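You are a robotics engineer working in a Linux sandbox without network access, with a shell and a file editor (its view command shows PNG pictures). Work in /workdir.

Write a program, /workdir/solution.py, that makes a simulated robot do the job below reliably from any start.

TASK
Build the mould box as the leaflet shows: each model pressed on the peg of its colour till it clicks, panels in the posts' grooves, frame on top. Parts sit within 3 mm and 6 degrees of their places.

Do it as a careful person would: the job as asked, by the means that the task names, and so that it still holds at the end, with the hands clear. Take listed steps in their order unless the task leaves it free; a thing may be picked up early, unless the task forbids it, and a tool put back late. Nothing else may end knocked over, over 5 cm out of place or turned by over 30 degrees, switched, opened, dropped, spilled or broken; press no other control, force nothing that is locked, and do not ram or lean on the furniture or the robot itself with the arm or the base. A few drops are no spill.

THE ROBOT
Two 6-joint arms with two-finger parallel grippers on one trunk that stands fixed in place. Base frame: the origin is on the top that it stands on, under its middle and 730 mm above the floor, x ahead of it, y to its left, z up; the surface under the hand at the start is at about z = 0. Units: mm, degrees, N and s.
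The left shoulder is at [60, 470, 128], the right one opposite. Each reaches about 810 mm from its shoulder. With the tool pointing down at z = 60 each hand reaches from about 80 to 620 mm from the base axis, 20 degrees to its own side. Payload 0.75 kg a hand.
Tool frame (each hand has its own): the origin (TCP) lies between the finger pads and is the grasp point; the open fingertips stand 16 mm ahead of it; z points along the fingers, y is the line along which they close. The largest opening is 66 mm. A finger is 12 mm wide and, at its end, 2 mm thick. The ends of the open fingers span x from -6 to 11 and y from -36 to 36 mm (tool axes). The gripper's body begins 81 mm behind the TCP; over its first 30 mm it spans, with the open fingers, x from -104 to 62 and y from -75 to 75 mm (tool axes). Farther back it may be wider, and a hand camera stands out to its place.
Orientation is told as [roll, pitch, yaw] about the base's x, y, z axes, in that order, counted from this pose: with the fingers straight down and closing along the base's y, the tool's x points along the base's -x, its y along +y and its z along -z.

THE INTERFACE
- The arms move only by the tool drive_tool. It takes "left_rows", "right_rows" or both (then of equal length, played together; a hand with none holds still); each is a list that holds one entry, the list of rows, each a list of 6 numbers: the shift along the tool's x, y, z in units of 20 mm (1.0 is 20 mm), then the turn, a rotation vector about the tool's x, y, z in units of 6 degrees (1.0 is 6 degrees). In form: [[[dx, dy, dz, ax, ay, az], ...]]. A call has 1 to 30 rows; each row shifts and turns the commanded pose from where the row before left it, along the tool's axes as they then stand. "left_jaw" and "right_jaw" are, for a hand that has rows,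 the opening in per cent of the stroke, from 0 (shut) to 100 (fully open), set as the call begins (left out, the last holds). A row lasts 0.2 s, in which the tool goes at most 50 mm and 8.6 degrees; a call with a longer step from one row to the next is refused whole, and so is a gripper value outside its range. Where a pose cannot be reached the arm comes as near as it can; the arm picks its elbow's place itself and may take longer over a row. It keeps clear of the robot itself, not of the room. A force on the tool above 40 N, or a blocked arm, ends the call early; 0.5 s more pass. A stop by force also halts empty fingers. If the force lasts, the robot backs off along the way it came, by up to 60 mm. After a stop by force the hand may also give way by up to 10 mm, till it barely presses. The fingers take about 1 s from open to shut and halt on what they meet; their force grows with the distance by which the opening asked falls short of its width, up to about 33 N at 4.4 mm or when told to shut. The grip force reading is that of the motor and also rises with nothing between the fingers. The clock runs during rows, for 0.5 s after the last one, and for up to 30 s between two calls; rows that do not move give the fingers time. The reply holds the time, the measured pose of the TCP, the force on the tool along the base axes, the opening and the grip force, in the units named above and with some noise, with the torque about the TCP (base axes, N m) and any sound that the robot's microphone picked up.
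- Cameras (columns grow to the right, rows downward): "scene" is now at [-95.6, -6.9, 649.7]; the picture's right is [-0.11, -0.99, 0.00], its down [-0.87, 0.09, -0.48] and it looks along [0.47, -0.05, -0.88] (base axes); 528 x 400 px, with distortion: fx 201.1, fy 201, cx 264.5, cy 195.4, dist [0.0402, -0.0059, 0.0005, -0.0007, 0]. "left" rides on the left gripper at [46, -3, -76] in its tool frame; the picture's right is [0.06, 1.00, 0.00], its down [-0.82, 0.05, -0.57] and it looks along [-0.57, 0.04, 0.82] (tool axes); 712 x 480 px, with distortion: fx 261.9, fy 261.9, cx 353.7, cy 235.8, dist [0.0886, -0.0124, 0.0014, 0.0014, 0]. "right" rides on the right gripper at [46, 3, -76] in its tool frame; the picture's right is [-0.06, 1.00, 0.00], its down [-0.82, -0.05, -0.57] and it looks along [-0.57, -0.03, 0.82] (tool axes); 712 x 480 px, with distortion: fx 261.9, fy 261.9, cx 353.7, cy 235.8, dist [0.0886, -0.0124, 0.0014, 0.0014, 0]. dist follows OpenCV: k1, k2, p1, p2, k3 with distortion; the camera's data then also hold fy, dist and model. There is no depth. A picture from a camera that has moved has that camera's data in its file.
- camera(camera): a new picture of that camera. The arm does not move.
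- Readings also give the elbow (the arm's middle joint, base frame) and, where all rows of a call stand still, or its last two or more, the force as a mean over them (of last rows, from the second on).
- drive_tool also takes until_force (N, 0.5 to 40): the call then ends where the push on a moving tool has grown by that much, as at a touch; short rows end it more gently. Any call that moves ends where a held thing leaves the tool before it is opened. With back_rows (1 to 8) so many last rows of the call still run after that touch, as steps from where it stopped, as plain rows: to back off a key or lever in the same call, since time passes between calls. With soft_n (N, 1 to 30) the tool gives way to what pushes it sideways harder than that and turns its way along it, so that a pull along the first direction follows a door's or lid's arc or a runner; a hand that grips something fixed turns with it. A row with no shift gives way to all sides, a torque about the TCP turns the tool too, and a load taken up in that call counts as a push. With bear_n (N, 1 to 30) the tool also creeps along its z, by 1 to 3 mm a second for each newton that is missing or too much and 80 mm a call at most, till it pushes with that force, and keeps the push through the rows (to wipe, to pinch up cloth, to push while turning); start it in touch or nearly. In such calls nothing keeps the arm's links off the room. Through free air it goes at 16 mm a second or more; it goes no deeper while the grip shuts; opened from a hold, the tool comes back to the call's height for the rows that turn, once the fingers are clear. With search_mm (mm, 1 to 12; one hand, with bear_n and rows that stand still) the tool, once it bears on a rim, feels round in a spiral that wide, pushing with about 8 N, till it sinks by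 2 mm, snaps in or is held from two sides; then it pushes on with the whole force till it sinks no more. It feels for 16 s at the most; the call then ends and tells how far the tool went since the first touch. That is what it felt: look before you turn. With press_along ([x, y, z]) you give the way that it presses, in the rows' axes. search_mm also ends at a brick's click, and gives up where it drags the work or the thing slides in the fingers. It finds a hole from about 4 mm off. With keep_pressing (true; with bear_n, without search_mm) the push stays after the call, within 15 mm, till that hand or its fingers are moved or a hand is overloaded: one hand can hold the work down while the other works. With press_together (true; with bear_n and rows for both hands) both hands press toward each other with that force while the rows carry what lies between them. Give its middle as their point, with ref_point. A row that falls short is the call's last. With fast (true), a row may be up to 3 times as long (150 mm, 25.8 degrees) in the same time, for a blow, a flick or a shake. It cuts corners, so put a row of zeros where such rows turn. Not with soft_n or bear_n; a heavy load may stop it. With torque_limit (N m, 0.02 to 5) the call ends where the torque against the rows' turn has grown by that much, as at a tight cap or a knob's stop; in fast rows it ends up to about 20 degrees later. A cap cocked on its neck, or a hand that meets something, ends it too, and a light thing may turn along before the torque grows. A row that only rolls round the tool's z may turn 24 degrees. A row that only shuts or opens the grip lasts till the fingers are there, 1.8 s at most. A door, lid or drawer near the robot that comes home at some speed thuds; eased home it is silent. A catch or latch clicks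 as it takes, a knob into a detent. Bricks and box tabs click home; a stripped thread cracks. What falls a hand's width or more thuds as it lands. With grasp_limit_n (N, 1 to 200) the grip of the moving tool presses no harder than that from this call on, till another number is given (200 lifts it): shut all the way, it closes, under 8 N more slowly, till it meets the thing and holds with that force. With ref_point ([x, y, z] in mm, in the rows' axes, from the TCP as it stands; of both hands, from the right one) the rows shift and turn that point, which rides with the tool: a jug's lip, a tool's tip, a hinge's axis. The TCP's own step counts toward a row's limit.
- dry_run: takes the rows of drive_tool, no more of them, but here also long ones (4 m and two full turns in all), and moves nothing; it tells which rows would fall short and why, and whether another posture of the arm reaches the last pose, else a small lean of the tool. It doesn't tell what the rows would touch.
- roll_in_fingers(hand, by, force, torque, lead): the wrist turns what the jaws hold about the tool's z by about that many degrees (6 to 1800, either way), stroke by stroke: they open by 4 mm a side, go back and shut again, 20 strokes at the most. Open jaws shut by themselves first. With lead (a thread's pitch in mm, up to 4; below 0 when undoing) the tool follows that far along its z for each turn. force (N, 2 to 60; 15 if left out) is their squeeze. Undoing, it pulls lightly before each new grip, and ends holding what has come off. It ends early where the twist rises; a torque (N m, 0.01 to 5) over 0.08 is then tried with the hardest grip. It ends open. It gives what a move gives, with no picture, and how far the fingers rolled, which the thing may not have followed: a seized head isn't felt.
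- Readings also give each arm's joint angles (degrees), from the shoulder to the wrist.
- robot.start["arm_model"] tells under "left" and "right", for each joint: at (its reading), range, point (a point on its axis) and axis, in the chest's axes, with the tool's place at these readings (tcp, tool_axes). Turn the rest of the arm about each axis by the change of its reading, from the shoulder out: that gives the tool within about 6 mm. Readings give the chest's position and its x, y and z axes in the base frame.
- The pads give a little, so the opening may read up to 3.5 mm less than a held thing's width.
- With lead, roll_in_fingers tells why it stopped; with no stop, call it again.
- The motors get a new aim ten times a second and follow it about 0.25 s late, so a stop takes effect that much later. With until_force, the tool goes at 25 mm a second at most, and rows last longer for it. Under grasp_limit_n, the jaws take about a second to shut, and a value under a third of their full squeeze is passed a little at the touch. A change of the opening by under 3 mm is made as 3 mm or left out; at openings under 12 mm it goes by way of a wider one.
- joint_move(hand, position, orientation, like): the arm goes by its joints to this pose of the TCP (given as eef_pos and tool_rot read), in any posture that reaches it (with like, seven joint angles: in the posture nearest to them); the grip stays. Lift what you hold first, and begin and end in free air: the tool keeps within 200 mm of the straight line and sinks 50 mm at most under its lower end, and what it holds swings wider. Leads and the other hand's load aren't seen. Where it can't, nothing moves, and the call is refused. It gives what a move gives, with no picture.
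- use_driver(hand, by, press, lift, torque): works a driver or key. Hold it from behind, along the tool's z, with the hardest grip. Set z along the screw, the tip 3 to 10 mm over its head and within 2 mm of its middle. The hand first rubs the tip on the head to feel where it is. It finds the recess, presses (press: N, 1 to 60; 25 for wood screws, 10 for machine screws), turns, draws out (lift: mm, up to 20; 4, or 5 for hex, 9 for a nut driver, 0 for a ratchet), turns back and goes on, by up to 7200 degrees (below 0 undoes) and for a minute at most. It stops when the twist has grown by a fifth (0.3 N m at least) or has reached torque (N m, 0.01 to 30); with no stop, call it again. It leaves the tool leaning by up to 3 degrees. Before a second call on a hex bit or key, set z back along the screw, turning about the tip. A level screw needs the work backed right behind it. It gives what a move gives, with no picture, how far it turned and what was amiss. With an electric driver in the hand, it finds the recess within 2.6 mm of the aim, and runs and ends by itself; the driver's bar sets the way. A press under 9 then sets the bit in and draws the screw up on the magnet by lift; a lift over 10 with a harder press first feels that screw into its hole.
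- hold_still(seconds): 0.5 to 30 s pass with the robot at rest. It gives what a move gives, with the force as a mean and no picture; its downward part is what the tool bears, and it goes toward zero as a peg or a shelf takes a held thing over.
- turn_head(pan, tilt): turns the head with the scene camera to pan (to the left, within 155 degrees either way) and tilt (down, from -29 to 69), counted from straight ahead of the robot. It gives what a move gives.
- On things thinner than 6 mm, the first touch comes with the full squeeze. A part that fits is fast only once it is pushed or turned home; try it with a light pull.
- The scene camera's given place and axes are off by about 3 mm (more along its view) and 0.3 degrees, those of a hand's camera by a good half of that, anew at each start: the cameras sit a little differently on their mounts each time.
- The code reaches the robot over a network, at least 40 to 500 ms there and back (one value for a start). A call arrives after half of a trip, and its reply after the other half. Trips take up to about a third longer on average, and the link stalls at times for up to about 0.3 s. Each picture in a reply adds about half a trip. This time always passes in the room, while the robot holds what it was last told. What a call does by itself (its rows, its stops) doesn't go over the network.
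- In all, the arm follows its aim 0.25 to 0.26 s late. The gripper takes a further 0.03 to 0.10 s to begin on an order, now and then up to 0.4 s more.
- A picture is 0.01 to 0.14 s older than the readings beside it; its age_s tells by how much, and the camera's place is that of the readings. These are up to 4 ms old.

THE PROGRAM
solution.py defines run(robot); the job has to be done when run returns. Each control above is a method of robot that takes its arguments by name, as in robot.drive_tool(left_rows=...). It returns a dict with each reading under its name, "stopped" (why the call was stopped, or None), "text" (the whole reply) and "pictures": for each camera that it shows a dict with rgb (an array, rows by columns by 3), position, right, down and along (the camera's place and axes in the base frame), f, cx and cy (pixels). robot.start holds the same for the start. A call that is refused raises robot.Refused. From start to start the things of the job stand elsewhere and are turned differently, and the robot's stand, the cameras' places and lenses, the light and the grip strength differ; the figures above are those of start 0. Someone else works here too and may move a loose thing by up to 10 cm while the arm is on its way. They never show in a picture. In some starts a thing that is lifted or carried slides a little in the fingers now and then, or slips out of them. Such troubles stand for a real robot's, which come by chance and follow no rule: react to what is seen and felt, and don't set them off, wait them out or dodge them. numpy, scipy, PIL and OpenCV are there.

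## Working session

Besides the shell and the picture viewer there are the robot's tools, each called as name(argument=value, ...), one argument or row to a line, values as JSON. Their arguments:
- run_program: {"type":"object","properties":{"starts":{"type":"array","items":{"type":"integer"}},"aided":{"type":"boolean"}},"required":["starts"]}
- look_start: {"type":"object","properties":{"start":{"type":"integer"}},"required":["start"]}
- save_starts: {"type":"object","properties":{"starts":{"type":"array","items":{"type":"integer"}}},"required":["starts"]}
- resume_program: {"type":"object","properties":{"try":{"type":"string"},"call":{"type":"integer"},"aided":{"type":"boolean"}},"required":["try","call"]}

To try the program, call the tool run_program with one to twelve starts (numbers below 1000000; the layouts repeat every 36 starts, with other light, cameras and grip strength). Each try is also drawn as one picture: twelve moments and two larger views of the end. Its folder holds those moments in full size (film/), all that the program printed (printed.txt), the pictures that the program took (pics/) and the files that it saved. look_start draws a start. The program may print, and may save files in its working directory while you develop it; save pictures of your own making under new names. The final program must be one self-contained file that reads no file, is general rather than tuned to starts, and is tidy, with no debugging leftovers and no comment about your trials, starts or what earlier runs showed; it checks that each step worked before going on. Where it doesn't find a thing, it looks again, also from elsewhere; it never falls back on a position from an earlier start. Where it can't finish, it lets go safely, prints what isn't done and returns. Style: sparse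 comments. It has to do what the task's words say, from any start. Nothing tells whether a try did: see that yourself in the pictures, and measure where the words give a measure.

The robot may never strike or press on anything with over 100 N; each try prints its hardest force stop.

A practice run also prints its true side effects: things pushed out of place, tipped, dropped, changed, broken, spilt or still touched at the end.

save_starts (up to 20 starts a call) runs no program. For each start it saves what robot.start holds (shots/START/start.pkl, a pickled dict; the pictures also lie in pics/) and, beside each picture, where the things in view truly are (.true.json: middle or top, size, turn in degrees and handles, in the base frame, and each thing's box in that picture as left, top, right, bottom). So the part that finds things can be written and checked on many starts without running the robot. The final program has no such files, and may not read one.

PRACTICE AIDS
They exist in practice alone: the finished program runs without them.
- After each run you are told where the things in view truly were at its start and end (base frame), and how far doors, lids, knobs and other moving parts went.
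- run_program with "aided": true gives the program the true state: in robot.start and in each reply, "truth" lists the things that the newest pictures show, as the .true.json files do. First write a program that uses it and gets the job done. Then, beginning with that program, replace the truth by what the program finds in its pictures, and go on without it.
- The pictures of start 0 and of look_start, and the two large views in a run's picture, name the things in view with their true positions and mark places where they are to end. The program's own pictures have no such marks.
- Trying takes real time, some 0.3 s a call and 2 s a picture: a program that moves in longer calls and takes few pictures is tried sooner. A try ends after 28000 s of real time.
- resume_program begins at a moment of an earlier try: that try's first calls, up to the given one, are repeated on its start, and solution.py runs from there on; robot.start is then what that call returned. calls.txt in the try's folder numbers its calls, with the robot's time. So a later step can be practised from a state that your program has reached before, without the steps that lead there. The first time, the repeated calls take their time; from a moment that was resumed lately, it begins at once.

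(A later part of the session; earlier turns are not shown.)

```bash
cd /workdir && cat src/g_job.py
```

```text
# ---------------------------------------------------------------- knowing where things are

AREA = (-50, 570, -500, 455)
SURE, FAIR = 0.55, 0.42  # shares of a shape's edges that a picture has to show
RESTING = (15, 15, 1.2, 0.6, 0.6, 15)
UNCALIBRATED = (20, 20, 15, 4, 4, 6)
HELD = (2, 1.2, 2, 1.5, 3, 1.5)
OWN_BULK = [corners_of(piece) for piece in PLINTHS + MAST]


class Lost(Trouble):
    """A thing isn't where it was last seen."""


class Thing:
    """A thing on the table, or on its holder: the base, the slotted block or an arm."""

    def __init__(self, kind, T, holder=None):
        self.kind, self.seat, self.studied, self.gripped = kind, None, False, 0.0
        self.put(T, holder)

    def put(self, T, holder=None):
        self.holder, self.local = holder, T if holder is None else inv(holder.T) @ T

    @property
    def T(self):
        return self.local if self.holder is None else self.holder.T @ self.local

    @property
    def middle(self):
        return apply(self.T, self.kind.shape.middle)


def aligned(kind, T, like):
    """Of the poses that look the same as T, the one nearest to like."""
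    poses = T @ (kind.same if len(kind.shape.lines) else rz(np.arange(360)))
    return poses[np.einsum("kij,ij,i->k", poses[:, :3, :3], like[:3, :3], [1, 1, 20]).argmax()]


def about(point, turned):
    return shift(*point) @ turned @ shift(*-point)


class Table:
    """The things on the table, as far as the cameras have shown them."""

    def __init__(self, robot):
        self.robot, self.things, self.phantoms = robot, [], []
        self.whites = {name: white_of(picture) for name, picture in robot.start["pictures"].items()}
        self.arms = [Arm(robot, "right"), Arm(robot, "left")]

    def of_kind(self, kind):
        return [thing for thing in self.things if thing.kind is kind]

    @property
    def base(self):
        return self.of_kind(BASE)[0]

    def assembly(self, thing):
        """The shape of the thing with all that sits on it, and those things."""
        riders = [other for other in self.things if other.holder is thing]
        if not riders:
            return thing.kind.shape, [thing]
        return Group([(thing.kind.shape, np.eye(4))] + [(other.kind.shape, other.local) for other in riders]), [thing] + riders

    def picture(self, camera):
        return self.robot.camera(camera=camera)["pictures"][camera]

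    def furnish(self, view, arms):
        view.blockers = [(arm, finger_shape(arm.width), arm.T) for arm in arms]
        view.blockers += [(thing, thing.kind.shape, thing.T) for thing in self.things]
        return view

    def overview(self):
        picture = self.picture("scene")
        return self.furnish(View(picture, camera_pose(picture), self.whites["scene"]), self.arms)

    def look(self, arm):
        picture = self.picture(arm.side)
        return self.furnish(View(picture, arm.T @ arm.mount, self.whites[arm.side]), [arm])

    def covered(self, view, but):
        """What of the picture is taken up by the robot and by other known things."""
        hulls = [apply(T, hull) for owner, shape, T in view.blockers if owner not in but for hull in shape.hulls]
        balls = []
        for arm in self.arms:
            balls += [*np.c_[arm_balls(arm.sign, arm.q)], *np.c_[apply(arm.T, BODY[:, :3]), BODY[:, 3]]]
        ahead = [ball for ball in balls if (ball[:3] - view.T[:3, 3]) @ view.T[:3, 2] > 2.5 * ball[3] + 40]
        return view.cover(hulls + OWN_BULK, ahead)

    def candidates(self, view, kind, but, area=AREA):
        return view.spots(*kind.patch, area, self.covered(view, but))

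    def locate(self, view, thing, place, rests, slack=RESTING):
        """The best fit of the thing lying about that place, turned any way."""
        shape, but = self.assembly(thing)
        size = norm(thing.kind.shape.high[:2]) if thing.kind in (BASE, RACK, FRAME, LONG, SHORT) else 18
        step = np.clip(170 * view.scale(np.r_[place, 20]) / size, 4, 12)
        poses = [shift(*place) @ rz(a) @ rest for rest in rests for a in np.arange(0, 360, step)]
        found = track(view, shape, poses, 6 + 0.3 * thing.kind.patch[1], slack, but)
        twins = [about(apply(found.T, shape.middle), rz(a)) @ found.T for a in (90, 180, 270)]
        found = best_of([found] + [track(view, shape, [T], 3, slack, but) for T in twins if found.length])
        if thing.kind is BASE:
            red, yellow = (view.tint(c, apply(found.T, [(x, y, 2) for x in (-38, 38) for y in (-6, 6)])) for c in ("red", "yellow"))
            if (red - yellow) @ [1, 1, -1, -1] < 0:
                found.T = found.T @ rz(180)
        return found

    def seek(self, view, thing, span=9, slack=RESTING):
        """The thing in a hand's picture: where it was, or else anywhere near."""
        (shape, but), kind, found = self.assembly(thing), thing.kind, Fit(thing.T)
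        if thing.studied:
            poses = [about(thing.middle, rz(a)) @ thing.T for a in (0, -3, 3, -6, 6)]
            found = track(view, shape, poses, span, slack, but)
        x, y, _ = thing.middle
        for rests in (kind.rests[:1], kind.rests[1:]):
            if found.share < SURE and rests and thing.holder is None:
                area = max(x - 140, AREA[0]), min(x + 140, AREA[1]), max(y - 140, AREA[2]), min(y + 140, AREA[3])
                places = [place for score, place in self.candidates(view, kind, but, area)[:3] if score > 0.06]
                if kind is POST:
                    others = [other.middle[:2] for other in self.of_kind(POST) if other is not thing]
                    places = [place for place in places if all(norm(place - other) > 20 for other in others)]
                    places = sorted(places, key=lambda place: norm(place - (x, y)))[:2]
                found = best_of([found] + [self.locate(view, thing, place, rests, slack) for place in places])
        show(view, kind.name, shape, found, but)  # DBG
        if found.share < FAIR:
            raise Lost(f"the {kind.name} isn't where it was")
        found.T = aligned(kind, found.T, thing.T)
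        return found

    def sight(self, view, thing):
        """Brings the thing's pose up to date; tells how far off that was."""
        holder, before = thing.holder, thing.T
        if holder:
            self.sight(view, holder)
            before = thing.T
            found = fit([view], thing.kind.shape, before, (1.5, 1.5, 0.7, 1, 1, 1), [thing])
            show(view, thing.kind.name, thing.kind.shape, found, [thing])  # DBG
            thing.put(found.T if found.share > FAIR else before, holder)
        else:
            thing.put(self.seek(view, thing).T)
        thing.studied = True
        return change(before, thing.T)

    def survey_large(self, view, kind):
        known = self.of_kind(kind)
        if known and known[0].holder:
            return
        thing = known[0] if known else Thing(kind, shift(x=-900))
        if not known:
            self.things += [thing] + [Thing(panel, thing.T @ T, thing) for panel, T in SLOTS if kind is RACK]
        shape, but = self.assembly(thing)
        if kind is LEAFLET:
            found = track(view, shape, [shift(480, -40) @ rz(a) for a in range(-9, 10, 3)], 180, RESTING, self.things)
        else:
            places = [place for _, place in self.candidates(view, kind, but)[:3]]
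            found = best_of(self.locate(view, thing, place, kind.rests) for place in places)
        show(view, kind.name, shape, found, but)  # DBG
        if found.share < 0.3:
            if not known:
                self.things = [other for other in self.things if other not in but]
        elif not known or norm(change(thing.T, aligned(kind, found.T, thing.T))) > 9:
            thing.put(levelled(found.T, kind.rests[0][2, 3]))
            thing.studied = True

    def survey_small(self, view, kind):
        loose = [thing for thing in self.of_kind(kind) if thing.holder is None]
        wanted = len(kind.seats) - len(self.of_kind(kind)) + len(loose)
        places = [place for score, place in self.candidates(view, kind, loose)
                  if score > 0.03 and all(norm(place - other) > 15 for other in self.phantoms)][:wanted]
        note("spots", kind.name, [(round(float(s), 2), p) for s, p in self.candidates(view, kind, loose)[:wanted + 2]])  # DBG
        for thing in loose:
            near = [place for place in places if norm(place - thing.middle[:2]) < 16]
            if near:
                places = [place for place in places if place is not near[0]]
            else:
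                self.things.remove(thing)
        self.things += [Thing(kind, shift(*place) @ kind.rests[0]) for place in places]

    def survey(self):
        view = self.overview()
        for kind in (LEAFLET, BASE, RACK, FRAME):
            self.survey_large(self.furnish(view, self.arms), kind)
        for kind in MODELS + [POST, LONG, SHORT]:
            self.survey_small(self.furnish(view, self.arms), kind)
        check(self)  # DBG

    def bulk(self, but=None):
        pieces = [piece for thing in self.things if thing is not but for piece in moved(thing.T, thing.kind.bulk)]
        if not self.of_kind(LEAFLET):
            pieces += [box(-100, 600, -500, 500, 0, 80)] + moved(shift(435) @ ry(26.5), [box(0, 200, -300, 400, 0, 310)])
        return MAST + SURROUNDINGS + pieces

    def space(self, arm, but=None):
        parked = box(190, 410, 385 * arm.sign, 555 * arm.sign, 200, 480)
        return Space(arm.sign, self.bulk(but or arm.held) + [parked])

    def free_spots(self, thing):
        """Places to set the thing down on the way, with a penalty for each."""
        kind, random = thing.kind, np.random.default_rng(len(self.phantoms))
        cells = np.array([(x, y, 20.0) for x in range(90, 480, 40) for y in range(-320, 330, 40)])
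        gaps = Bulk(self.bulk(thing) + PLINTHS).gap(cells[:, None], norm(kind.shape.high[None, :2], axis=1))
        rests = [rz(a) @ kind.rests[0] for a in range(0, 360 // min(len(kind.same), 2) if kind not in MODELS else 360, 45)]
        aim = (thing.middle[:2] + self.base.middle[:2]) / 2
        spots = [(norm(cell[:2] - aim) / 300 + (40 - gap) / 30 + 0.3 * random.random(), shift(*cell[:2]) @ rest)
                 for cell, gap in zip(cells, gaps) if gap > 22 for rest in rests + [np.eye(4)] * (kind in MODELS)]
        return sorted(spots, key=lambda spot: spot[0])[:150]
```

```bash
cd /workdir && cat src/h_work.py
```

```text
# ---------------------------------------------------------------- the job

class Job(Table):
    def travel(self, arm, goal, opening=None):
        space, load = self.space(arm), None
        widest = max(arm.opening, opening or 0)
        if arm.held:
            points = np.vstack([arm.held.kind.shape.lines[:, :3], arm.held.kind.shape.corners])
            points = apply(arm.held.local, points[::len(points) // 60 + 1])
            load, widest = np.c_[points, np.full(len(points), 2.0)], arm.held.gripped
        up, over = space.above(arm.T, widest, load), space.above(goal, widest, load)
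        route = space.route(inverse(arm.sign, up), inverse(arm.sign, over), widest, load)
        arm.parked = False
        if opening is not None and opening > arm.opening:
            arm.follow([line(arm.sign, arm.T, up)])
            arm.follow([route, line(arm.sign, over, goal)], opening)
        else:
            arm.follow([line(arm.sign, arm.T, up), route, line(arm.sign, over, goal)], opening)

    def park(self, arm):
        if not arm.parked:
            self.travel(arm, shift(300, -470 * arm.sign, 220) @ DOWN)
            arm.parked = True

    def use(self, sign):
        arm, other = sorted(self.arms, key=lambda arm: arm.sign != sign)
        self.park(other)
        return arm

    def look_round(self, tries=3):
        """Surveys the table with the arms out of the way, from other head angles too if something is missing."""
        for arm in self.arms:
            self.park(arm)
        for pan, tilt in [(0, 60), (-14, 52), (14, 67)][:tries]:
            self.robot.turn_head(pan=pan, tilt=tilt)
            self.survey()
            if all(len(self.of_kind(kind)) >= max(len(kind.seats), 1) for kind in [BASE, RACK, FRAME, POST] + MODELS):
                break

    def calibrate(self, arm, marks):
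        """Learns the arm's joint offsets and its camera's seat from views of things whose shapes are known."""
        self.use(arm.sign)
        places, sightings, taken, space = {mark: mark.T for mark in marks}, [], [], self.space(arm)
        options = {mark: [option for distance in (115, 165) for option in
                          zip(*space.viewpoints(mark.middle, distance, (0, 18, 34, 48), 35))] for mark in marks}
        for mark in [marks[i] for i in (0, 0, 1, 1, 1, 0, 0, 0, 1, 1)]:
            if not options[mark]:
                continue

            def worth(option):
                T, q = option
                novelty = min([norm((q - other) * [0.7, 1, 1, 0.8, 1, 0.45]) for other in taken], default=T[2, 3] / 2)
                return min(novelty, 110) - 0.12 * abs(q - arm.q).max() - 1.1 * max(0, angle_between(T[:3, 2], (0, 0, -1)) - 20)

            T, q = max(options[mark], key=worth)
            taken.append(q)
            self.travel(arm, T, 66)
            view = self.look(arm)
            try:
                found = self.seek(view, mark, 40 if len(sightings) < 2 else 20, UNCALIBRATED)
            except Lost:
                continue
            weight = inv(np.linalg.cholesky(found.spread + np.diag(np.repeat([0.3, 0.1], 3) ** 2)))
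            sightings.append((mark, arm.reading, inv(view.T) @ found.T, weight))
            arm.offsets, arm.mount, solved, misses = calibration(arm, sightings, places)
            note("calibration", arm.side, mark.kind.name, arm.offsets, untwist(inv(arm.nominal_mount) @ arm.mount), misses, [T[:3, 3] for T in solved.values()])  # DBG
            for thing, T in solved.items():
                thing.put(T)
            if len(sightings) >= 7:
                break
        if len(sightings) < 5 or np.sort(misses)[-2] > 4:
            raise Lost(f"the {arm.side} arm's views don't agree")
        arm.calibrated = True

    def view_of(self, thing, shun, distance=75, arms=None):
        """Brings a hand's camera to look at the thing, from another side than the postures in shun."""
        options = []
        for arm in arms or self.arms:
            target = thing.middle
            for T, q in zip(*self.space(arm).viewpoints(target, distance + thing.kind.shape.radius, (0, 18, 34, 48))):
                cost = angle_between(T[:3, 2], (0, 0, -1)) / 14 + abs(q[5]) / 120 + abs(q - arm.q).max() / 200 + arm.parked
                cost += norm(target[:2] - (60, -470 * arm.sign)) / 150 + max(0, 1 - within_limits(q) / 15)
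                options.append((cost + sum(4 * (norm(q - other) < 70) for other in shun), arm, T, q))
        if not options:
            raise Lost(f"no hand can get a view of the {thing.kind.name}")
        _, arm, T, q = min(options, key=lambda option: option[0])
        shun.append(q)
        self.travel(self.use(arm.sign), T, 66)
        return self.look(arm)

    def study(self, thing):
        shun = []
        for _ in range(2):
            try:
                return self.sight(self.view_of(thing, shun), thing)
            except Lost as trouble:
                failure = trouble
        self.phantoms.append(thing.middle[:2])
        self.things.remove(thing)
        raise failure

    def plan(self, thing):
        kind, arm = thing.kind, thing.holder
        planner = Planner(kind, [self.space(each, thing) for each in self.arms])
        source = planner.holding(arm.sign, thing.T, arm.T) if arm in self.arms else planner.table(thing.T, 40)
        taken = [other.seat for other in self.of_kind(kind)]
        seats = {i: self.base.T @ T for i, T in enumerate(kind.seats) if i not in taken}
        carry = planner.plan(thing.T, source, seats, self.free_spots(thing))
        note("plan", kind.name, carry.cost, carry.sign, carry.seat, carry.goal[:3, 3], "lean", angle_between((thing.T @ carry.hold)[:3, 2], (0, 0, -1)), angle_between((carry.goal @ carry.hold)[:3, 2], (0, 0, -1)))  # DBG
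        if not np.isfinite(carry.cost):
            raise Trouble(f"no way to bring the {kind.name} to its place")
        return carry

    def pick(self, thing, carry):
        arm, before = self.use(carry.sign), thing.T
        self.travel(arm, thing.T @ carry.hold @ BACKED, carry.grip.opening)
        self.sight(self.look(arm), thing)
        off = change(before @ carry.hold, thing.T @ carry.hold)
        if norm(off[:3]) > 12 or norm(off[3:]) > 12:
            raise Trouble(f"the {thing.kind.name} has moved")
        goal, pads = thing.T @ carry.hold, (PAD_MIDDLE, 0, 8)
        arm.glide(goal @ shift(z=-7), pads, 0.6, pace=10)
        arm.settle(goal, pads, 0.6, 0.6)
        arm.jaws(0)
        note("gripped", arm.width, carry.grip.width, untwist(inv(goal) @ arm.T))  # DBG
        if abs(arm.width + 1.2 - carry.grip.width) > 3.5:
            arm.jaws(carry.grip.opening)
            thing.studied = thing.holder is not None
            raise Trouble(f"the fingers missed the {thing.kind.name}")
        slid = untwist(inv(arm.T) @ goal) * [1, 0, 1, 0, 1, 0]
        thing.holder, thing.local, thing.gripped, thing.seat = arm, twist(slid) @ inv(carry.hold), arm.width, None
        arm.held = thing
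        arm.glide(shift(z=24) @ arm.T, pads, thing.kind.lever, pace=6)
        return arm

    def check_hold(self, view, arm):
        """Measures how the part sits in the fingers."""
        thing, own = arm.held, view.counted_from(arm.T)
        shape = thing.kind.shape
        found = fit([own], shape, thing.local, HELD, [thing])
        if found.share < SURE:
            poses = [about(np.array([PAD_MIDDLE, 0, 8]), ry(a)) @ thing.local for a in range(-32, 33, 4)]
            found = best_of([found, track(own, shape, poses, 14, HELD, [thing], (0, 2))])
        show(own, "held " + thing.kind.name, shape, found, [thing], untwist(found.T @ inv(thing.local)))  # DBG
        if found.share < 0.33:
            raise Trouble(f"can't see how the {thing.kind.name} sits in the fingers")
        thing.local = found.T
        self.furnish(view, [arm])

    def see_base(self, view):
        """The base's pose as this picture has it, which also takes up what the calibration leaves."""
        base, slack = self.base, (4, 4, 1.5, 0.5, 0.5, 1.5)
        shape, but = self.assembly(base)
        found = best_of([fit([view], shape, base.T, slack, but), track(view, shape, [base.T], 8, slack, but)])
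        show(view, "base", shape, found, but, change(base.T, found.T))  # DBG
        if found.share < FAIR:
            raise Lost("the base isn't where it was")
        base.put(levelled(found.T, BASE_TOP))
        return found.T

    def line_up(self, arm, place):
        """Holds the part just over its seat, by sight; returns the seat's pose."""
        thing = arm.held
        kind = thing.kind
        for gap in (8, 2.5, 2.5, 2.5, 2.5, 2.5):
            view = self.look(arm)
            self.check_hold(view, arm)
            seat = self.see_base(view) @ place
            off = change(shift(z=kind.entry + 2.5) @ seat, thing.T)
            note("line up", off)  # DBG
            if norm(off[:2]) < 0.4 and abs(off[2]) < 1.6 and kind.lever * norm(off[3:]) < 0.6:
                break
            gap = 8 if off[2] > 11 else 2.5
            arm.settle(shift(z=kind.entry + gap) @ seat @ inv(thing.local), thing.local[:3, 3], kind.lever, 0.25 if gap < 8 else 1)
        return seat

    def insert(self, arm, index):
        thing = arm.held
        kind, place = thing.kind, thing.kind.seats[index]

        def height():
            return change(seat, thing.T)[2]

        def lower_to(level, pace):
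            arm.glide(shift(z=level - height()) @ arm.T, thing.local[:3, 3], kind.lever, pace, free=level > kind.entry)
            note("lowered", level, change(seat, thing.T), arm.force, arm.clicked)  # DBG

        for _ in range(5):
            seat = self.line_up(arm, place)
            lower_to(kind.entry - 4.5, 3)
            if height() < kind.entry - 2.5:
                break
            lower_to(kind.entry + 3, 4)
        else:
            raise Trouble(f"the {kind.name} won't enter its seat")
        lower_to(-1, 6)
        clicked = arm.clicked
        for force in (5, 10, 15, 20, 25, 30, 35):
            if clicked or kind not in MODELS and height() < 1.2 and force > 5:
                break
            arm.bear(shift(z=-max(height(), 0) - 0.5) @ arm.T, thing.local[:3, 3], force)
            clicked = arm.clicked
            note("bear", force, change(seat, thing.T), arm.force, arm.clicked)  # DBG
        arm.send([arm.q] * 2, free=False)
        thing.seat = index
        self.let_go(arm, self.base.T @ place, self.base)
        view = self.look(arm)
        seat = self.see_base(view) @ place
        found = fit([view], kind.shape, seat, (2, 2, 3, 3, 3, 3), [thing])
        show(view, "seated " + kind.name, kind.shape, found, [thing], change(seat, found.T))  # DBG

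    def let_go(self, arm, T, holder=None):
        thing, arm.held = arm.held, None
        thing.put(T, holder)
        arm.jaws(min(thing.gripped + 14, 66))
        arm.glide(shift(z=34) @ arm.T, (0, 0, 0), 1, pace=9)

    def set_down(self, arm, goal):
        thing = arm.held
        self.check_hold(self.look(arm), arm)
        tool, foot = goal @ inv(thing.local), apply(thing.local, thing.kind.shape.middle)
        arm.settle(shift(z=3) @ tool, foot, thing.kind.lever, 1)
        arm.glide(shift(z=-1.5) @ tool, foot, thing.kind.lever, pace=2.5, free=False)
        note("set down", change(goal, thing.T), arm.force)  # DBG
        arm.send([arm.q], free=False)
        self.let_go(arm, goal)
        self.sight(self.look(arm), thing)

    def deliver(self, arm, carry):
        thing = arm.held
        if carry.seat is None:
            self.travel(arm, shift(z=22) @ carry.goal @ inv(thing.local))
            return self.set_down(arm, carry.goal)
        seat = self.base.T @ thing.kind.seats[carry.seat]
        thing.local = thing.local @ inv(carry.goal) @ seat
        self.travel(arm, shift(z=thing.kind.entry + 20) @ seat @ inv(thing.local))
        self.insert(arm, carry.seat)

    def advance(self, kind):
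        """Takes one part of this kind a step nearer to its seat."""
        waiting = [thing for thing in self.of_kind(kind) if thing.seat is None]
        if not waiting:
            raise Lost(f"no {kind.name} is in sight")
        thing = max(waiting, key=lambda thing: (thing.holder in self.arms, thing.studied and not thing.holder, abs(thing.middle[1])))
        if thing.holder in self.arms:
            return self.deliver(thing.holder, self.plan(thing))
        if not thing.studied and not thing.holder:
            self.study(thing)
        carry = self.plan(thing)
        self.deliver(self.pick(thing, carry), carry)

    def seated(self, kind):
        return sum(thing.seat is not None for thing in self.of_kind(kind))

    def prepare(self):
        self.look_round()
        for arm, kind in zip(self.arms, (FRAME, RACK)):
            for _ in range(3):
                if not arm.calibrated:
                    try:
                        self.calibrate(arm, [self.base, self.of_kind(kind)[0]][::arm.sign])
                    except Lost as trouble:
                        print(trouble)
                        self.look_round()

    def build(self):
        self.prepare()
        for kind in MODELS + [POST, LONG, SHORT, FRAME]:
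            for _ in range(6 + 3 * len(kind.seats)):
                if self.seated(kind) == len(kind.seats):
                    break
                checkpoint(self, kind)  # DBG
                try:
                    self.advance(kind)
                except Trouble as trouble:
                    print(trouble)
                    failed(self, trouble)  # DBG
                    if isinstance(trouble, Dropped):
                        for arm in self.arms:
                            if arm.held:
                                self.things.remove(arm.held)
                                arm.held = None
                    if isinstance(trouble, (Lost, Dropped)):
                        self.look_round()
        for arm in self.arms:
            self.park(arm)


def run(robot):
    Job(robot).build()
```

```bash
cd /workdir && cat dev/tail.py dev/build.py dev/mock.py dev/core.py dev/fits.py
```

```text
# ======== development only
import os as _os, threading as _th, pickle as _pk, time as _tm, traceback as _tb
np.set_printoptions(precision=2, suppress=True, linewidth=200)
_S = dict(t=0.0, n=0, pic=0, truth=None, fails=0, log=None, shown=0)


def _fmt(a):
    if isinstance(a, float):
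        return f"{a:.2f}"
    if isinstance(a, (list, tuple)):
        return "[" + ", ".join(map(_fmt, a)) + "]"
    return str(a)


def note(*a):
    if _S["log"] is None:
        _S["log"] = open("log.txt", "w")
    _S["log"].write(f"{_S['n']:4d} {_S['t']:6.1f} " + " ".join(map(_fmt, a)) + "\n")
    _S["log"].flush()


def trace(arm, reply, n):
    extra = [l for l in reply["text"].split("\n") if not any(l.startswith(k) for k in ("time", "left", "right", "chest", "head"))]
    note("   .", arm.side[0], n, arm.T[:3, 3].round(1), "F", arm.force, "w", arm.width, reply["stopped"] or "", *extra)


def lags(arm, lag, way, steps, free, posture):
    _pk.dump((arm.sign, _S["n"], arm.reading, lag, way, steps.sum(0), steps[-1], free, posture - arm.q, arm.bias.copy(), arm.play.copy(), arm.force), _S.setdefault("lags", None) or _S.__setitem__("lags", open("lags.pkl", "wb")) or _S["lags"])
    _S["lags"].flush()
    note("   . short", posture - arm.q, "way", way.astype(int), "cart", change(arm.T, forward(arm.sign, posture)))


def show(view, name, shape, found, but, *more):
    _S["shown"] += 1
    note("fit", _S["shown"], name, found.share, round(found.length), found.T[:3, 3], *more)
    uv = view.edges(shape, found.T, but)[1] if found.length else np.zeros((0, 2))
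    _pk.dump((_S["n"], _S["cam"], name, found.share, uv), open(f"fit{_S['shown']:03d}.pkl", "wb"))


def check(job):
    names = {"base": "mould base", "post": "corner post", "frame": "tie frame", "long panel": "long side panel", "short panel": "short side panel", "leaflet": "mould box leaflet"}
    out = []
    for thing in job.things:
        true = [t for t in _S["truth"] or [] if t["name"] in (names.get(thing.kind.name, thing.kind.name), "model " + thing.kind.name)]
        d = min([norm(np.array(t["centre"][:2]) - thing.middle[:2]) for t in true], default=-1)
        out.append(f"{thing.kind.name}{thing.middle.round()}{heading(thing.T[:3, 0]):.0f}:{d:.0f}")
    note("world", *out)


class _Stop(Exception):
    pass


def checkpoint(job, kind):
    note("==", kind.name)
    if kind.name == STOP_AT:
        raise _Stop


def failed(job, trouble):
    note("!! TROUBLE", type(trouble).__name__, trouble)
    _S["fails"] += 1
    if _S["fails"] >= MAX_FAILS:
        raise _Stop


class _Spy:
    def __init__(self, robot):
        self.robot, self.start, self.Refused = robot, robot.start, robot.Refused
        self.file = open("replies.pkl", "wb")
        _pk.dump(dict(robot.start), self.file)

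    def __getattr__(self, name):
        def call(**k):
            reply = getattr(self.robot, name)(**k)
            _S["n"] += 1
            _S["t"] = reply.get("time", _S["t"])
            if name == "camera":
                _S["cam"] = k["camera"]
                _S["truth"] = reply.get("truth")
            light = dict(reply)
            light["pictures"] = {c: {**p, "rgb": None} for c, p in reply.get("pictures", {}).items()}
            _pk.dump((name, k, light), self.file)
            self.file.flush()
            return reply
        return call


_run = run


def run(robot):
    def bite():
        print("WATCHDOG", flush=True)
        _os._exit(3)
    timer = _th.Timer(WATCHDOG, bite)
    timer.daemon = True
    timer.start()
    began = _tm.time()
    try:
        _run(_Spy(robot))
    except _Stop:
        print("stopped early")
    except Exception:
        note(_tb.format_exc())
        print(_tb.format_exc()[-700:])
    print("calls", _S["n"], "sim", _S["t"], "real", round(_tm.time() - began), "cpu", round(_tm.process_time()))
import sys,glob
# build.py final | build.py KEY=VALUE ...
text=''.join(open(f).read().rstrip('\n')+'\n\n\n' for f in sorted(glob.glob('/workdir/src/*.py'))).rstrip('\n')+'\n'
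if sys.argv[1:]==['final']:
    text=''.join(l for l in text.splitlines(True) if not l.rstrip().endswith('# DBG'))
else:
    o=dict(STOP_AT='None',MAX_FAILS='6',WATCHDOG='2400'); o.update(a.split('=') for a in sys.argv[1:])
    text+=open('/workdir/dev/tail.py').read()+''.join(f'{k} = {v if v.isdigit() or v=="None" else repr(v)}\n' for k,v in o.items())
open('/workdir/solution.py','w').write(text); compile(text,'solution.py','exec'); print(len(text.splitlines()),'lines')
import sys,runpy,time
sys.path.insert(0,'/workdir/dev')
from plantest import *
COL={'base':(112,112,114),'post':(50,53,58),'cask':(95,70,135),'buoy':(135,50,45),'capstan':(140,122,55),'long panel':(45,78,100),'short panel':(45,78,100),'frame':(145,72,40),'slotted block':(125,98,65),'leaflet':(150,150,150)}
def facets(h):
    H=ConvexHull(h); return h[H.simplices],H.equations[:,:3]
_F={}
def render(cam,pic,items):
    k=2; w,h=pic['rgb'].shape[1::-1]; im=np.full((h*k,w*k,3),160,np.uint8); back=inv(cam)
    def poly(P,c):
        p=apply(back,P); out=[]
        for a,b in zip(p,np.roll(p,-1,0)):
            if a[2]>10: out.append(a)
            if (a[2]>10)!=(b[2]>10): out.append(a+(b-a)*(10-a[2])/(b[2]-a[2]))
        if len(out)<3: return
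        p=np.array(out); uv=((p[:,:2]/p[:,2:]*[pic['f'],pic['fy']]+[pic['cx'],pic['cy']])+.5)*k-.5
        cv2.fillConvexPoly(im,(np.clip(uv,-3e4,3e4)*16).astype(np.int32),tuple(map(float,c)),cv2.LINE_8,4)
    poly(np.c_[rectangle(180,330,270,0),np.zeros(4)],(75,115,95))
    todo=[]
    for layer,T,hull,c in items:
        key=id(hull)
        if key not in _F: _F[key]=(hull,*facets(hull))
        _,tri,n=_F[key]; tri=tri@T[:3,:3].T+T[:3,3]; n=n@T[:3,:3].T
        d=norm(tri.mean((0,1))-cam[:3,3]); vis=((cam[:3,3]-tri[:,0])*n).sum(1)>0
        for t,m in zip(tri[vis],n[vis]): todo.append(((layer,m[2]>.9 if layer==0 else 0,-d),t,np.array(c)*(.72+.28*m@[.25,.35,.9])))
    for _,t,c in sorted(todo,key=lambda e:e[0]): poly(t,c)
    im=cv2.resize(im,(w,h),interpolation=cv2.INTER_AREA)+np.random.normal(0,1.2,(h,w,3))
    return np.clip(im,0,255).astype(np.uint8)
DISCS=[(np.vstack([circle(12,z,24,x)[:,:3] for z in(0,.4)]),COL[n]) for x,n in((-38,'buoy'),(0,'cask'),(38,'capstan'))]
FLOOR=block(-95,95,-75,75,-15,-10); lean=ry(26.5)
BARS=[apply(lean,block(-.5,0,*e)) for e in[(y-1.5,y+1.5,14,276) for y in(-101,1,102)]+[(-200,200,144.5,147.5),(-194,-106,34,106)]]
class Robot:
    class Refused(Exception): pass
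    def __init__(s,st,faults=''):
        s.first,_=start(st%36); s.W=world(st%36); s.rng=np.random.default_rng(st); s.faults=faults; s.t=0; s.n=0; s.text=''
        s.A={}
        for h,sg in(('left',-1),('right',1)):
            T=pose(Rotation.from_euler('xyz',s.first[h+'_tool_rot'],degrees=True).as_matrix(),s.first[h+'_eef_pos'])@DOWN
            s.A[h]=dict(sg=sg,C=T,q=inverse(sg,T),off=s.rng.normal(size=6)*[1,1,1,1.5,1.5,2.5],nom=inv(T)@camera_pose(s.first['pictures'][h]),err=twist(s.rng.normal(size=6)*[1.5,1.5,1.5,.15,.15,.15]),w=66.,held=None)
        s.base=[w for w in s.W if w[0] is BASE][0]
        s.start=s.reply(); s.start['pictures']={c:s.shot(c) for c in('scene','left','right')}
    def true(s,a): return forward(a['sg'],a['q']+a['off'])
    def shot(s,c):
        pic=dict(s.first['pictures'][c]); pic['dist']=np.zeros(5); items=[]
        if c=='scene': cam=camera_pose(pic)
        else:
            a=s.A[c]; T=forward(a['sg'],a['q'])@a['nom']; cam=s.true(a)@a['nom']@a['err']
            pic.update(position=T[:3,3],right=T[:3,0],down=T[:3,1],along=T[:3,2]); items+=[(4,s.true(a),h,(35,35,35)) for h in finger_shape(max(a['w'],0)).hulls]
        for k,T,_ in s.W:
            items+=[(0 if k in(BASE,LEAFLET,RACK) else 2,T,h,COL[k.name]) for h in k.shape.hulls]
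            if k is BASE: items+=[(-1,T,FLOOR,(95,95,95))]+[(1,T,h,c) for h,c in DISCS]
            if k is LEAFLET: items+=[(1,T,h,(70,70,70)) for h in BARS]
        pic['rgb']=render(cam,pic,items); return pic
    def reply(s,stopped=None):
        r=dict(time=round(s.t,1),stopped=stopped,text=s.text,pictures={}); s.text=''
        for h,a in s.A.items():
            T=forward(a['sg'],a['q']); r[h+'_eef_pos']=list(T[:3,3].round(1)); r[h+'_tool_rot']=list(Rotation.from_matrix((T@DOWN)[:3,:3]).as_euler('xyz',degrees=True).round(1))
            r[h+'_force']=[0,0,0]; r[h+'_joint angles']=list(np.insert(a['q'],2,0).round(1)); r[h+'_grip_width']=a['w']
        return r
    def sunk(s,w):
        k,T,_=w; b=inv(s.base[1]); low=apply(T,k.shape.corners)[:,2].min()
        for S in k.seats:
            d=apply(b@T,k.shape.middle)-apply(S,k.shape.middle)
            if norm(d[:2])<1.3: return -d[2],True
            if norm(d[:2])<9: return k.entry-d[2],False
        return -low,False
    def step(s,a):
        c=inverse(a['sg'],a['C'])+[0,1,0,0,0,0]
        assert within_limits(c)>-9,('limit',c)
        old=a['q']; a['q']=np.clip(old,c-PLAY*1.08,c+PLAY*1.08)+s.rng.normal(size=6)*.01
        if a['held']:
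            w,local=a['held']; was=w[1]; w[1]=s.true(a)@local; d,seat=s.sunk(w)
            if d>0 and w[1][2,3]<was[2,3]+.5 and not a.get('fresh'):
                if seat and w[0] in MODELS and d>3: s.text='sound: click'
                T=shift(z=d)@s.true(a)
                if d>2.5 and a['rows']<3: T=pose(a['T0'][:3,:3],np.r_[a['T0'][:2,3],T[2,3]]); w[1]=T@local; T=shift(z=s.sunk(w)[0])@T
                a['q']=inverse(a['sg'],T)-a['off']; w[1]=s.true(a)@local
    def drive_tool(s,**k):
        s.n+=1; s.t+=.7; stopped=None
        for h,a in s.A.items():
            rows=k.get(h+'_rows',[[]])[0]; assert len(rows)<=30; a['rows']=len(rows); a['T0']=s.true(a)
            if h+'_jaw' in k:
                assert 0<=k[h+'_jaw']<=100.0001
                a['w']=k[h+'_jaw']*.66; a['held']=None; T=s.true(a)
                if a['w']==0:
                    for w in s.W:
                        p=apply(inv(w[1])@T,[2.5,0,11])
                        if w[0].grips and Bulk(w[0].bulk).gap(p[None,None],np.zeros(1))[0]<2:
                            g=min(((norm(change(S@g.T,inv(w[1])@T)),i,S@g.T,g) for i,(S,g) in enumerate(itertools.product(w[0].same,w[0].grips))))
                            e=untwist(inv(T)@w[1]@g[2]); 
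                            if w[0] not in MODELS: w[1]=T@twist(e*[1,0,1,0,1,0])@inv(g[2])
                            a['held']=(w,inv(T)@w[1]); a['w']=g[3].width-1; a['fresh']=True; break
            for row in rows:
                d=np.array(row)*ROW; assert norm(d[:3])<=50 and norm(d[3:])<=8.6,d
                a['C']=a['C']@twist(d); s.t+=.2; s.step(a)
            if rows and h+'_jaw' not in k: a['fresh']=False
            if a['held'] and len(rows)>8:
                w,local=a['held']
                if 's' in s.faults and s.rng.random()<.15: print('MOCK slide',w[0].name); a['held']=(w,shift(s.rng.normal()*2,0,4)@ry(s.rng.normal()*4)@local); s.step(a)
                if 'd' in s.faults and s.rng.random()<.1:
                    B=Bulk(bulk(s.W,w)+PLINTHS)
                    for _ in range(200):
                        p=w[1][:3,3]*[1,1,0]+s.rng.normal(size=3)*[50,50,0]
                        if B.gap(p[None,None]+[0,0,8],np.array([w[0].shape.radius]))[0]>0: break
                    w[1]=shift(*p)@rz(s.rng.random()*360)@w[0].rests[0 if w[0] in MODELS else -1]; a['held']=None; a['w']=0; stopped='the held thing left'; print('MOCK drop',w[0].name,p)
            if 'm' in s.faults and len(rows)>8 and s.rng.random()<.02:
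                loose=[w for w in s.W if w[0] in MODELS+[POST,FRAME,BASE] and not any(b['held'] and b['held'][0] is w for b in s.A.values()) and (w is s.base or norm(w[1][:2,3]-s.base[1][:2,3])>100)]
                w=loose[s.rng.integers(len(loose))]; fam=[v for v in s.W if v is w or w is s.base and norm(v[1][:2,3]-w[1][:2,3])<90 and not any(b['held'] and b['held'][0] is v for b in s.A.values())]
                B=Bulk(MAST+PLINTHS+SURROUNDINGS+[p for v in s.W if not any(v is f for f in fam) for p in moved(v[1],v[0].bulk)])
                for _ in range(30):
                    M=shift(*s.rng.uniform(-70,70,2))
                    if B.gap(apply(M@w[1],w[0].shape.corners)[None],np.zeros(1))[0]>15:
                        for v in fam: v[1]=M@v[1]
                        print('MOCK move',w[0].name,M[:2,3]); break
        return s.reply(stopped)
    def joint_move(s,hand,position,orientation,like=None):
        a=s.A[hand]; a['C']=pose(Rotation.from_euler('xyz',orientation,degrees=True).as_matrix(),position)@DOWN; a['rows']=9; s.step(a); return s.reply()
    def hold_still(s,seconds): return s.reply()
    def turn_head(s,pan,tilt): return s.reply()
    def camera(s,camera):
        s.n+=1; p=s.shot(camera); cv2.imwrite(f'pics/{s.n:03d}_{camera}.png',p['rgb'][...,::-1]); return {'pictures':{camera:p}}
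if __name__=='__main__':
    st=int(sys.argv[1]); d=f'/tmp/mock{st}'; os.system(f'rm -rf {d}; mkdir -p {d}/pics'); os.chdir(d)
    r=Robot(st,''.join(sys.argv[2:])); runpy.run_path('/workdir/solution.py')['run'](r)
    for k,T,_ in r.W:
        if k.seats: print(k.name,min(norm(apply(inv(r.base[1])@T,k.shape.middle)-apply(S,k.shape.middle)) for S in k.seats).round(1),end='; ')
import glob,pickle,json,sys,os
def _load(parts='abc'):
    for f in sorted(glob.glob('/workdir/src/*.py')):
        if os.path.basename(f)[0] in parts: exec(compile(open(f).read(),f,'exec'),globals())
_load(os.environ.get('PARTS','abcdefgh'))
np.set_printoptions(precision=2,suppress=True,linewidth=170)
def load(run,n):
    d=pickle.load(open(f'/workdir/runs/{run}/{n}.pkl','rb')); return d,list(d['pictures'].values())[0]
def canvas(rgb,z=2,gain=1.):
    return cv2.resize((255*np.clip(gain*rgb[...,::-1]/255.,0,1)**.7).astype(np.uint8),None,fx=z,fy=z,interpolation=cv2.INTER_CUBIC)
def dots(im,uv,z=2,col=(0,255,0),r=1.):
    for u in (np.asarray(uv)+.5)*z-.5:
        if abs(u).max()<1e4: cv2.circle(im,tuple((u*16).astype(int)),int(16*r),col,-1,cv2.LINE_AA,4)
    return im
def crop(im,c,h,z):
    x,y=(np.array(c)*z).astype(int); h=int(h*z)
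    p=cv2.copyMakeBorder(im,2*h,2*h,2*h,2*h,0); x=np.clip(x,-h,im.shape[1]+h-1); y=np.clip(y,-h,im.shape[0]+h-1)
    return p[y+h:y+3*h,x+h:x+3*h].copy()
def sheet(ims,nc,name='a'):
    h=max(i.shape[0] for i in ims); w=max(i.shape[1] for i in ims)
    ims=[cv2.copyMakeBorder(i,0,h-i.shape[0],0,w-i.shape[1],0) for i in ims]
    while len(ims)%nc: ims.append(ims[0]*0)
    cv2.imwrite(f'/workdir/view/{name}.png',np.vstack([np.hstack(ims[i:i+nc]) for i in range(0,len(ims),nc)]))

def replies(run):
    f=open((run if run[0]=='/' else '/workdir/runs/'+run)+'/replies.pkl','rb'); out=[]
    try:
        for _ in range(100000): out.append(pickle.load(f))
    except Exception: pass
    return out
_PF={}
def picfile(run,call):
    run=run if run[0]=='/' else '/workdir/runs/'+run
    if run not in _PF:
        R=replies(run); calls=[i for i,r in enumerate(R) if i and r[0]=='camera']
        files=sorted((f for f in glob.glob(run+'/pics/*.png') if int(os.path.basename(f).split('_')[0])>0),key=lambda f:int(os.path.basename(f).split('_')[0]))
        _PF[run]=dict(zip(calls,files[len(files)-len(calls):] if len(files)>len(calls) else files))
    return _PF[run][call]
# fits.py RUN n1 n2 ... [z=zoom] [h=halfsize]: overlays of numbered fits
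from core import *
a=[x for x in sys.argv[2:] if '=' not in x]; o=dict(z='2',h='0',nc='3',raw='0'); o.update(x.split('=') for x in sys.argv[2:] if '=' in x)
run=sys.argv[1] if sys.argv[1][0]=='/' else '/workdir/runs/'+sys.argv[1]; z=float(o['z']); ims=[]
for grp in a:
    im=None
    for k,n in enumerate(grp.split('+')):
        call,cam,name,share,uv=pickle.load(open(f'{run}/fit{int(n):03d}.pkl','rb'))
        if im is None:
            rgb=cv2.imread(picfile(run,call))[...,::-1]; im=canvas(rgb,z,215/np.percentile(rgb,98)); c=(uv.min(0)+uv.max(0))/2 if len(uv) else (356,240); title=f'{n} {name} {share:.2f}'
        if o['raw']=='0': dots(im,uv,z,[(0,255,0),(255,0,255)][k%2],.9)
    if float(o['h']): im=crop(im,c,float(o['h']),z)
    cv2.putText(im,title,(4,16),0,.55,(0,255,255),1,cv2.LINE_AA); ims.append(im)
sheet(ims,min(int(o['nc']),len(ims)))
```

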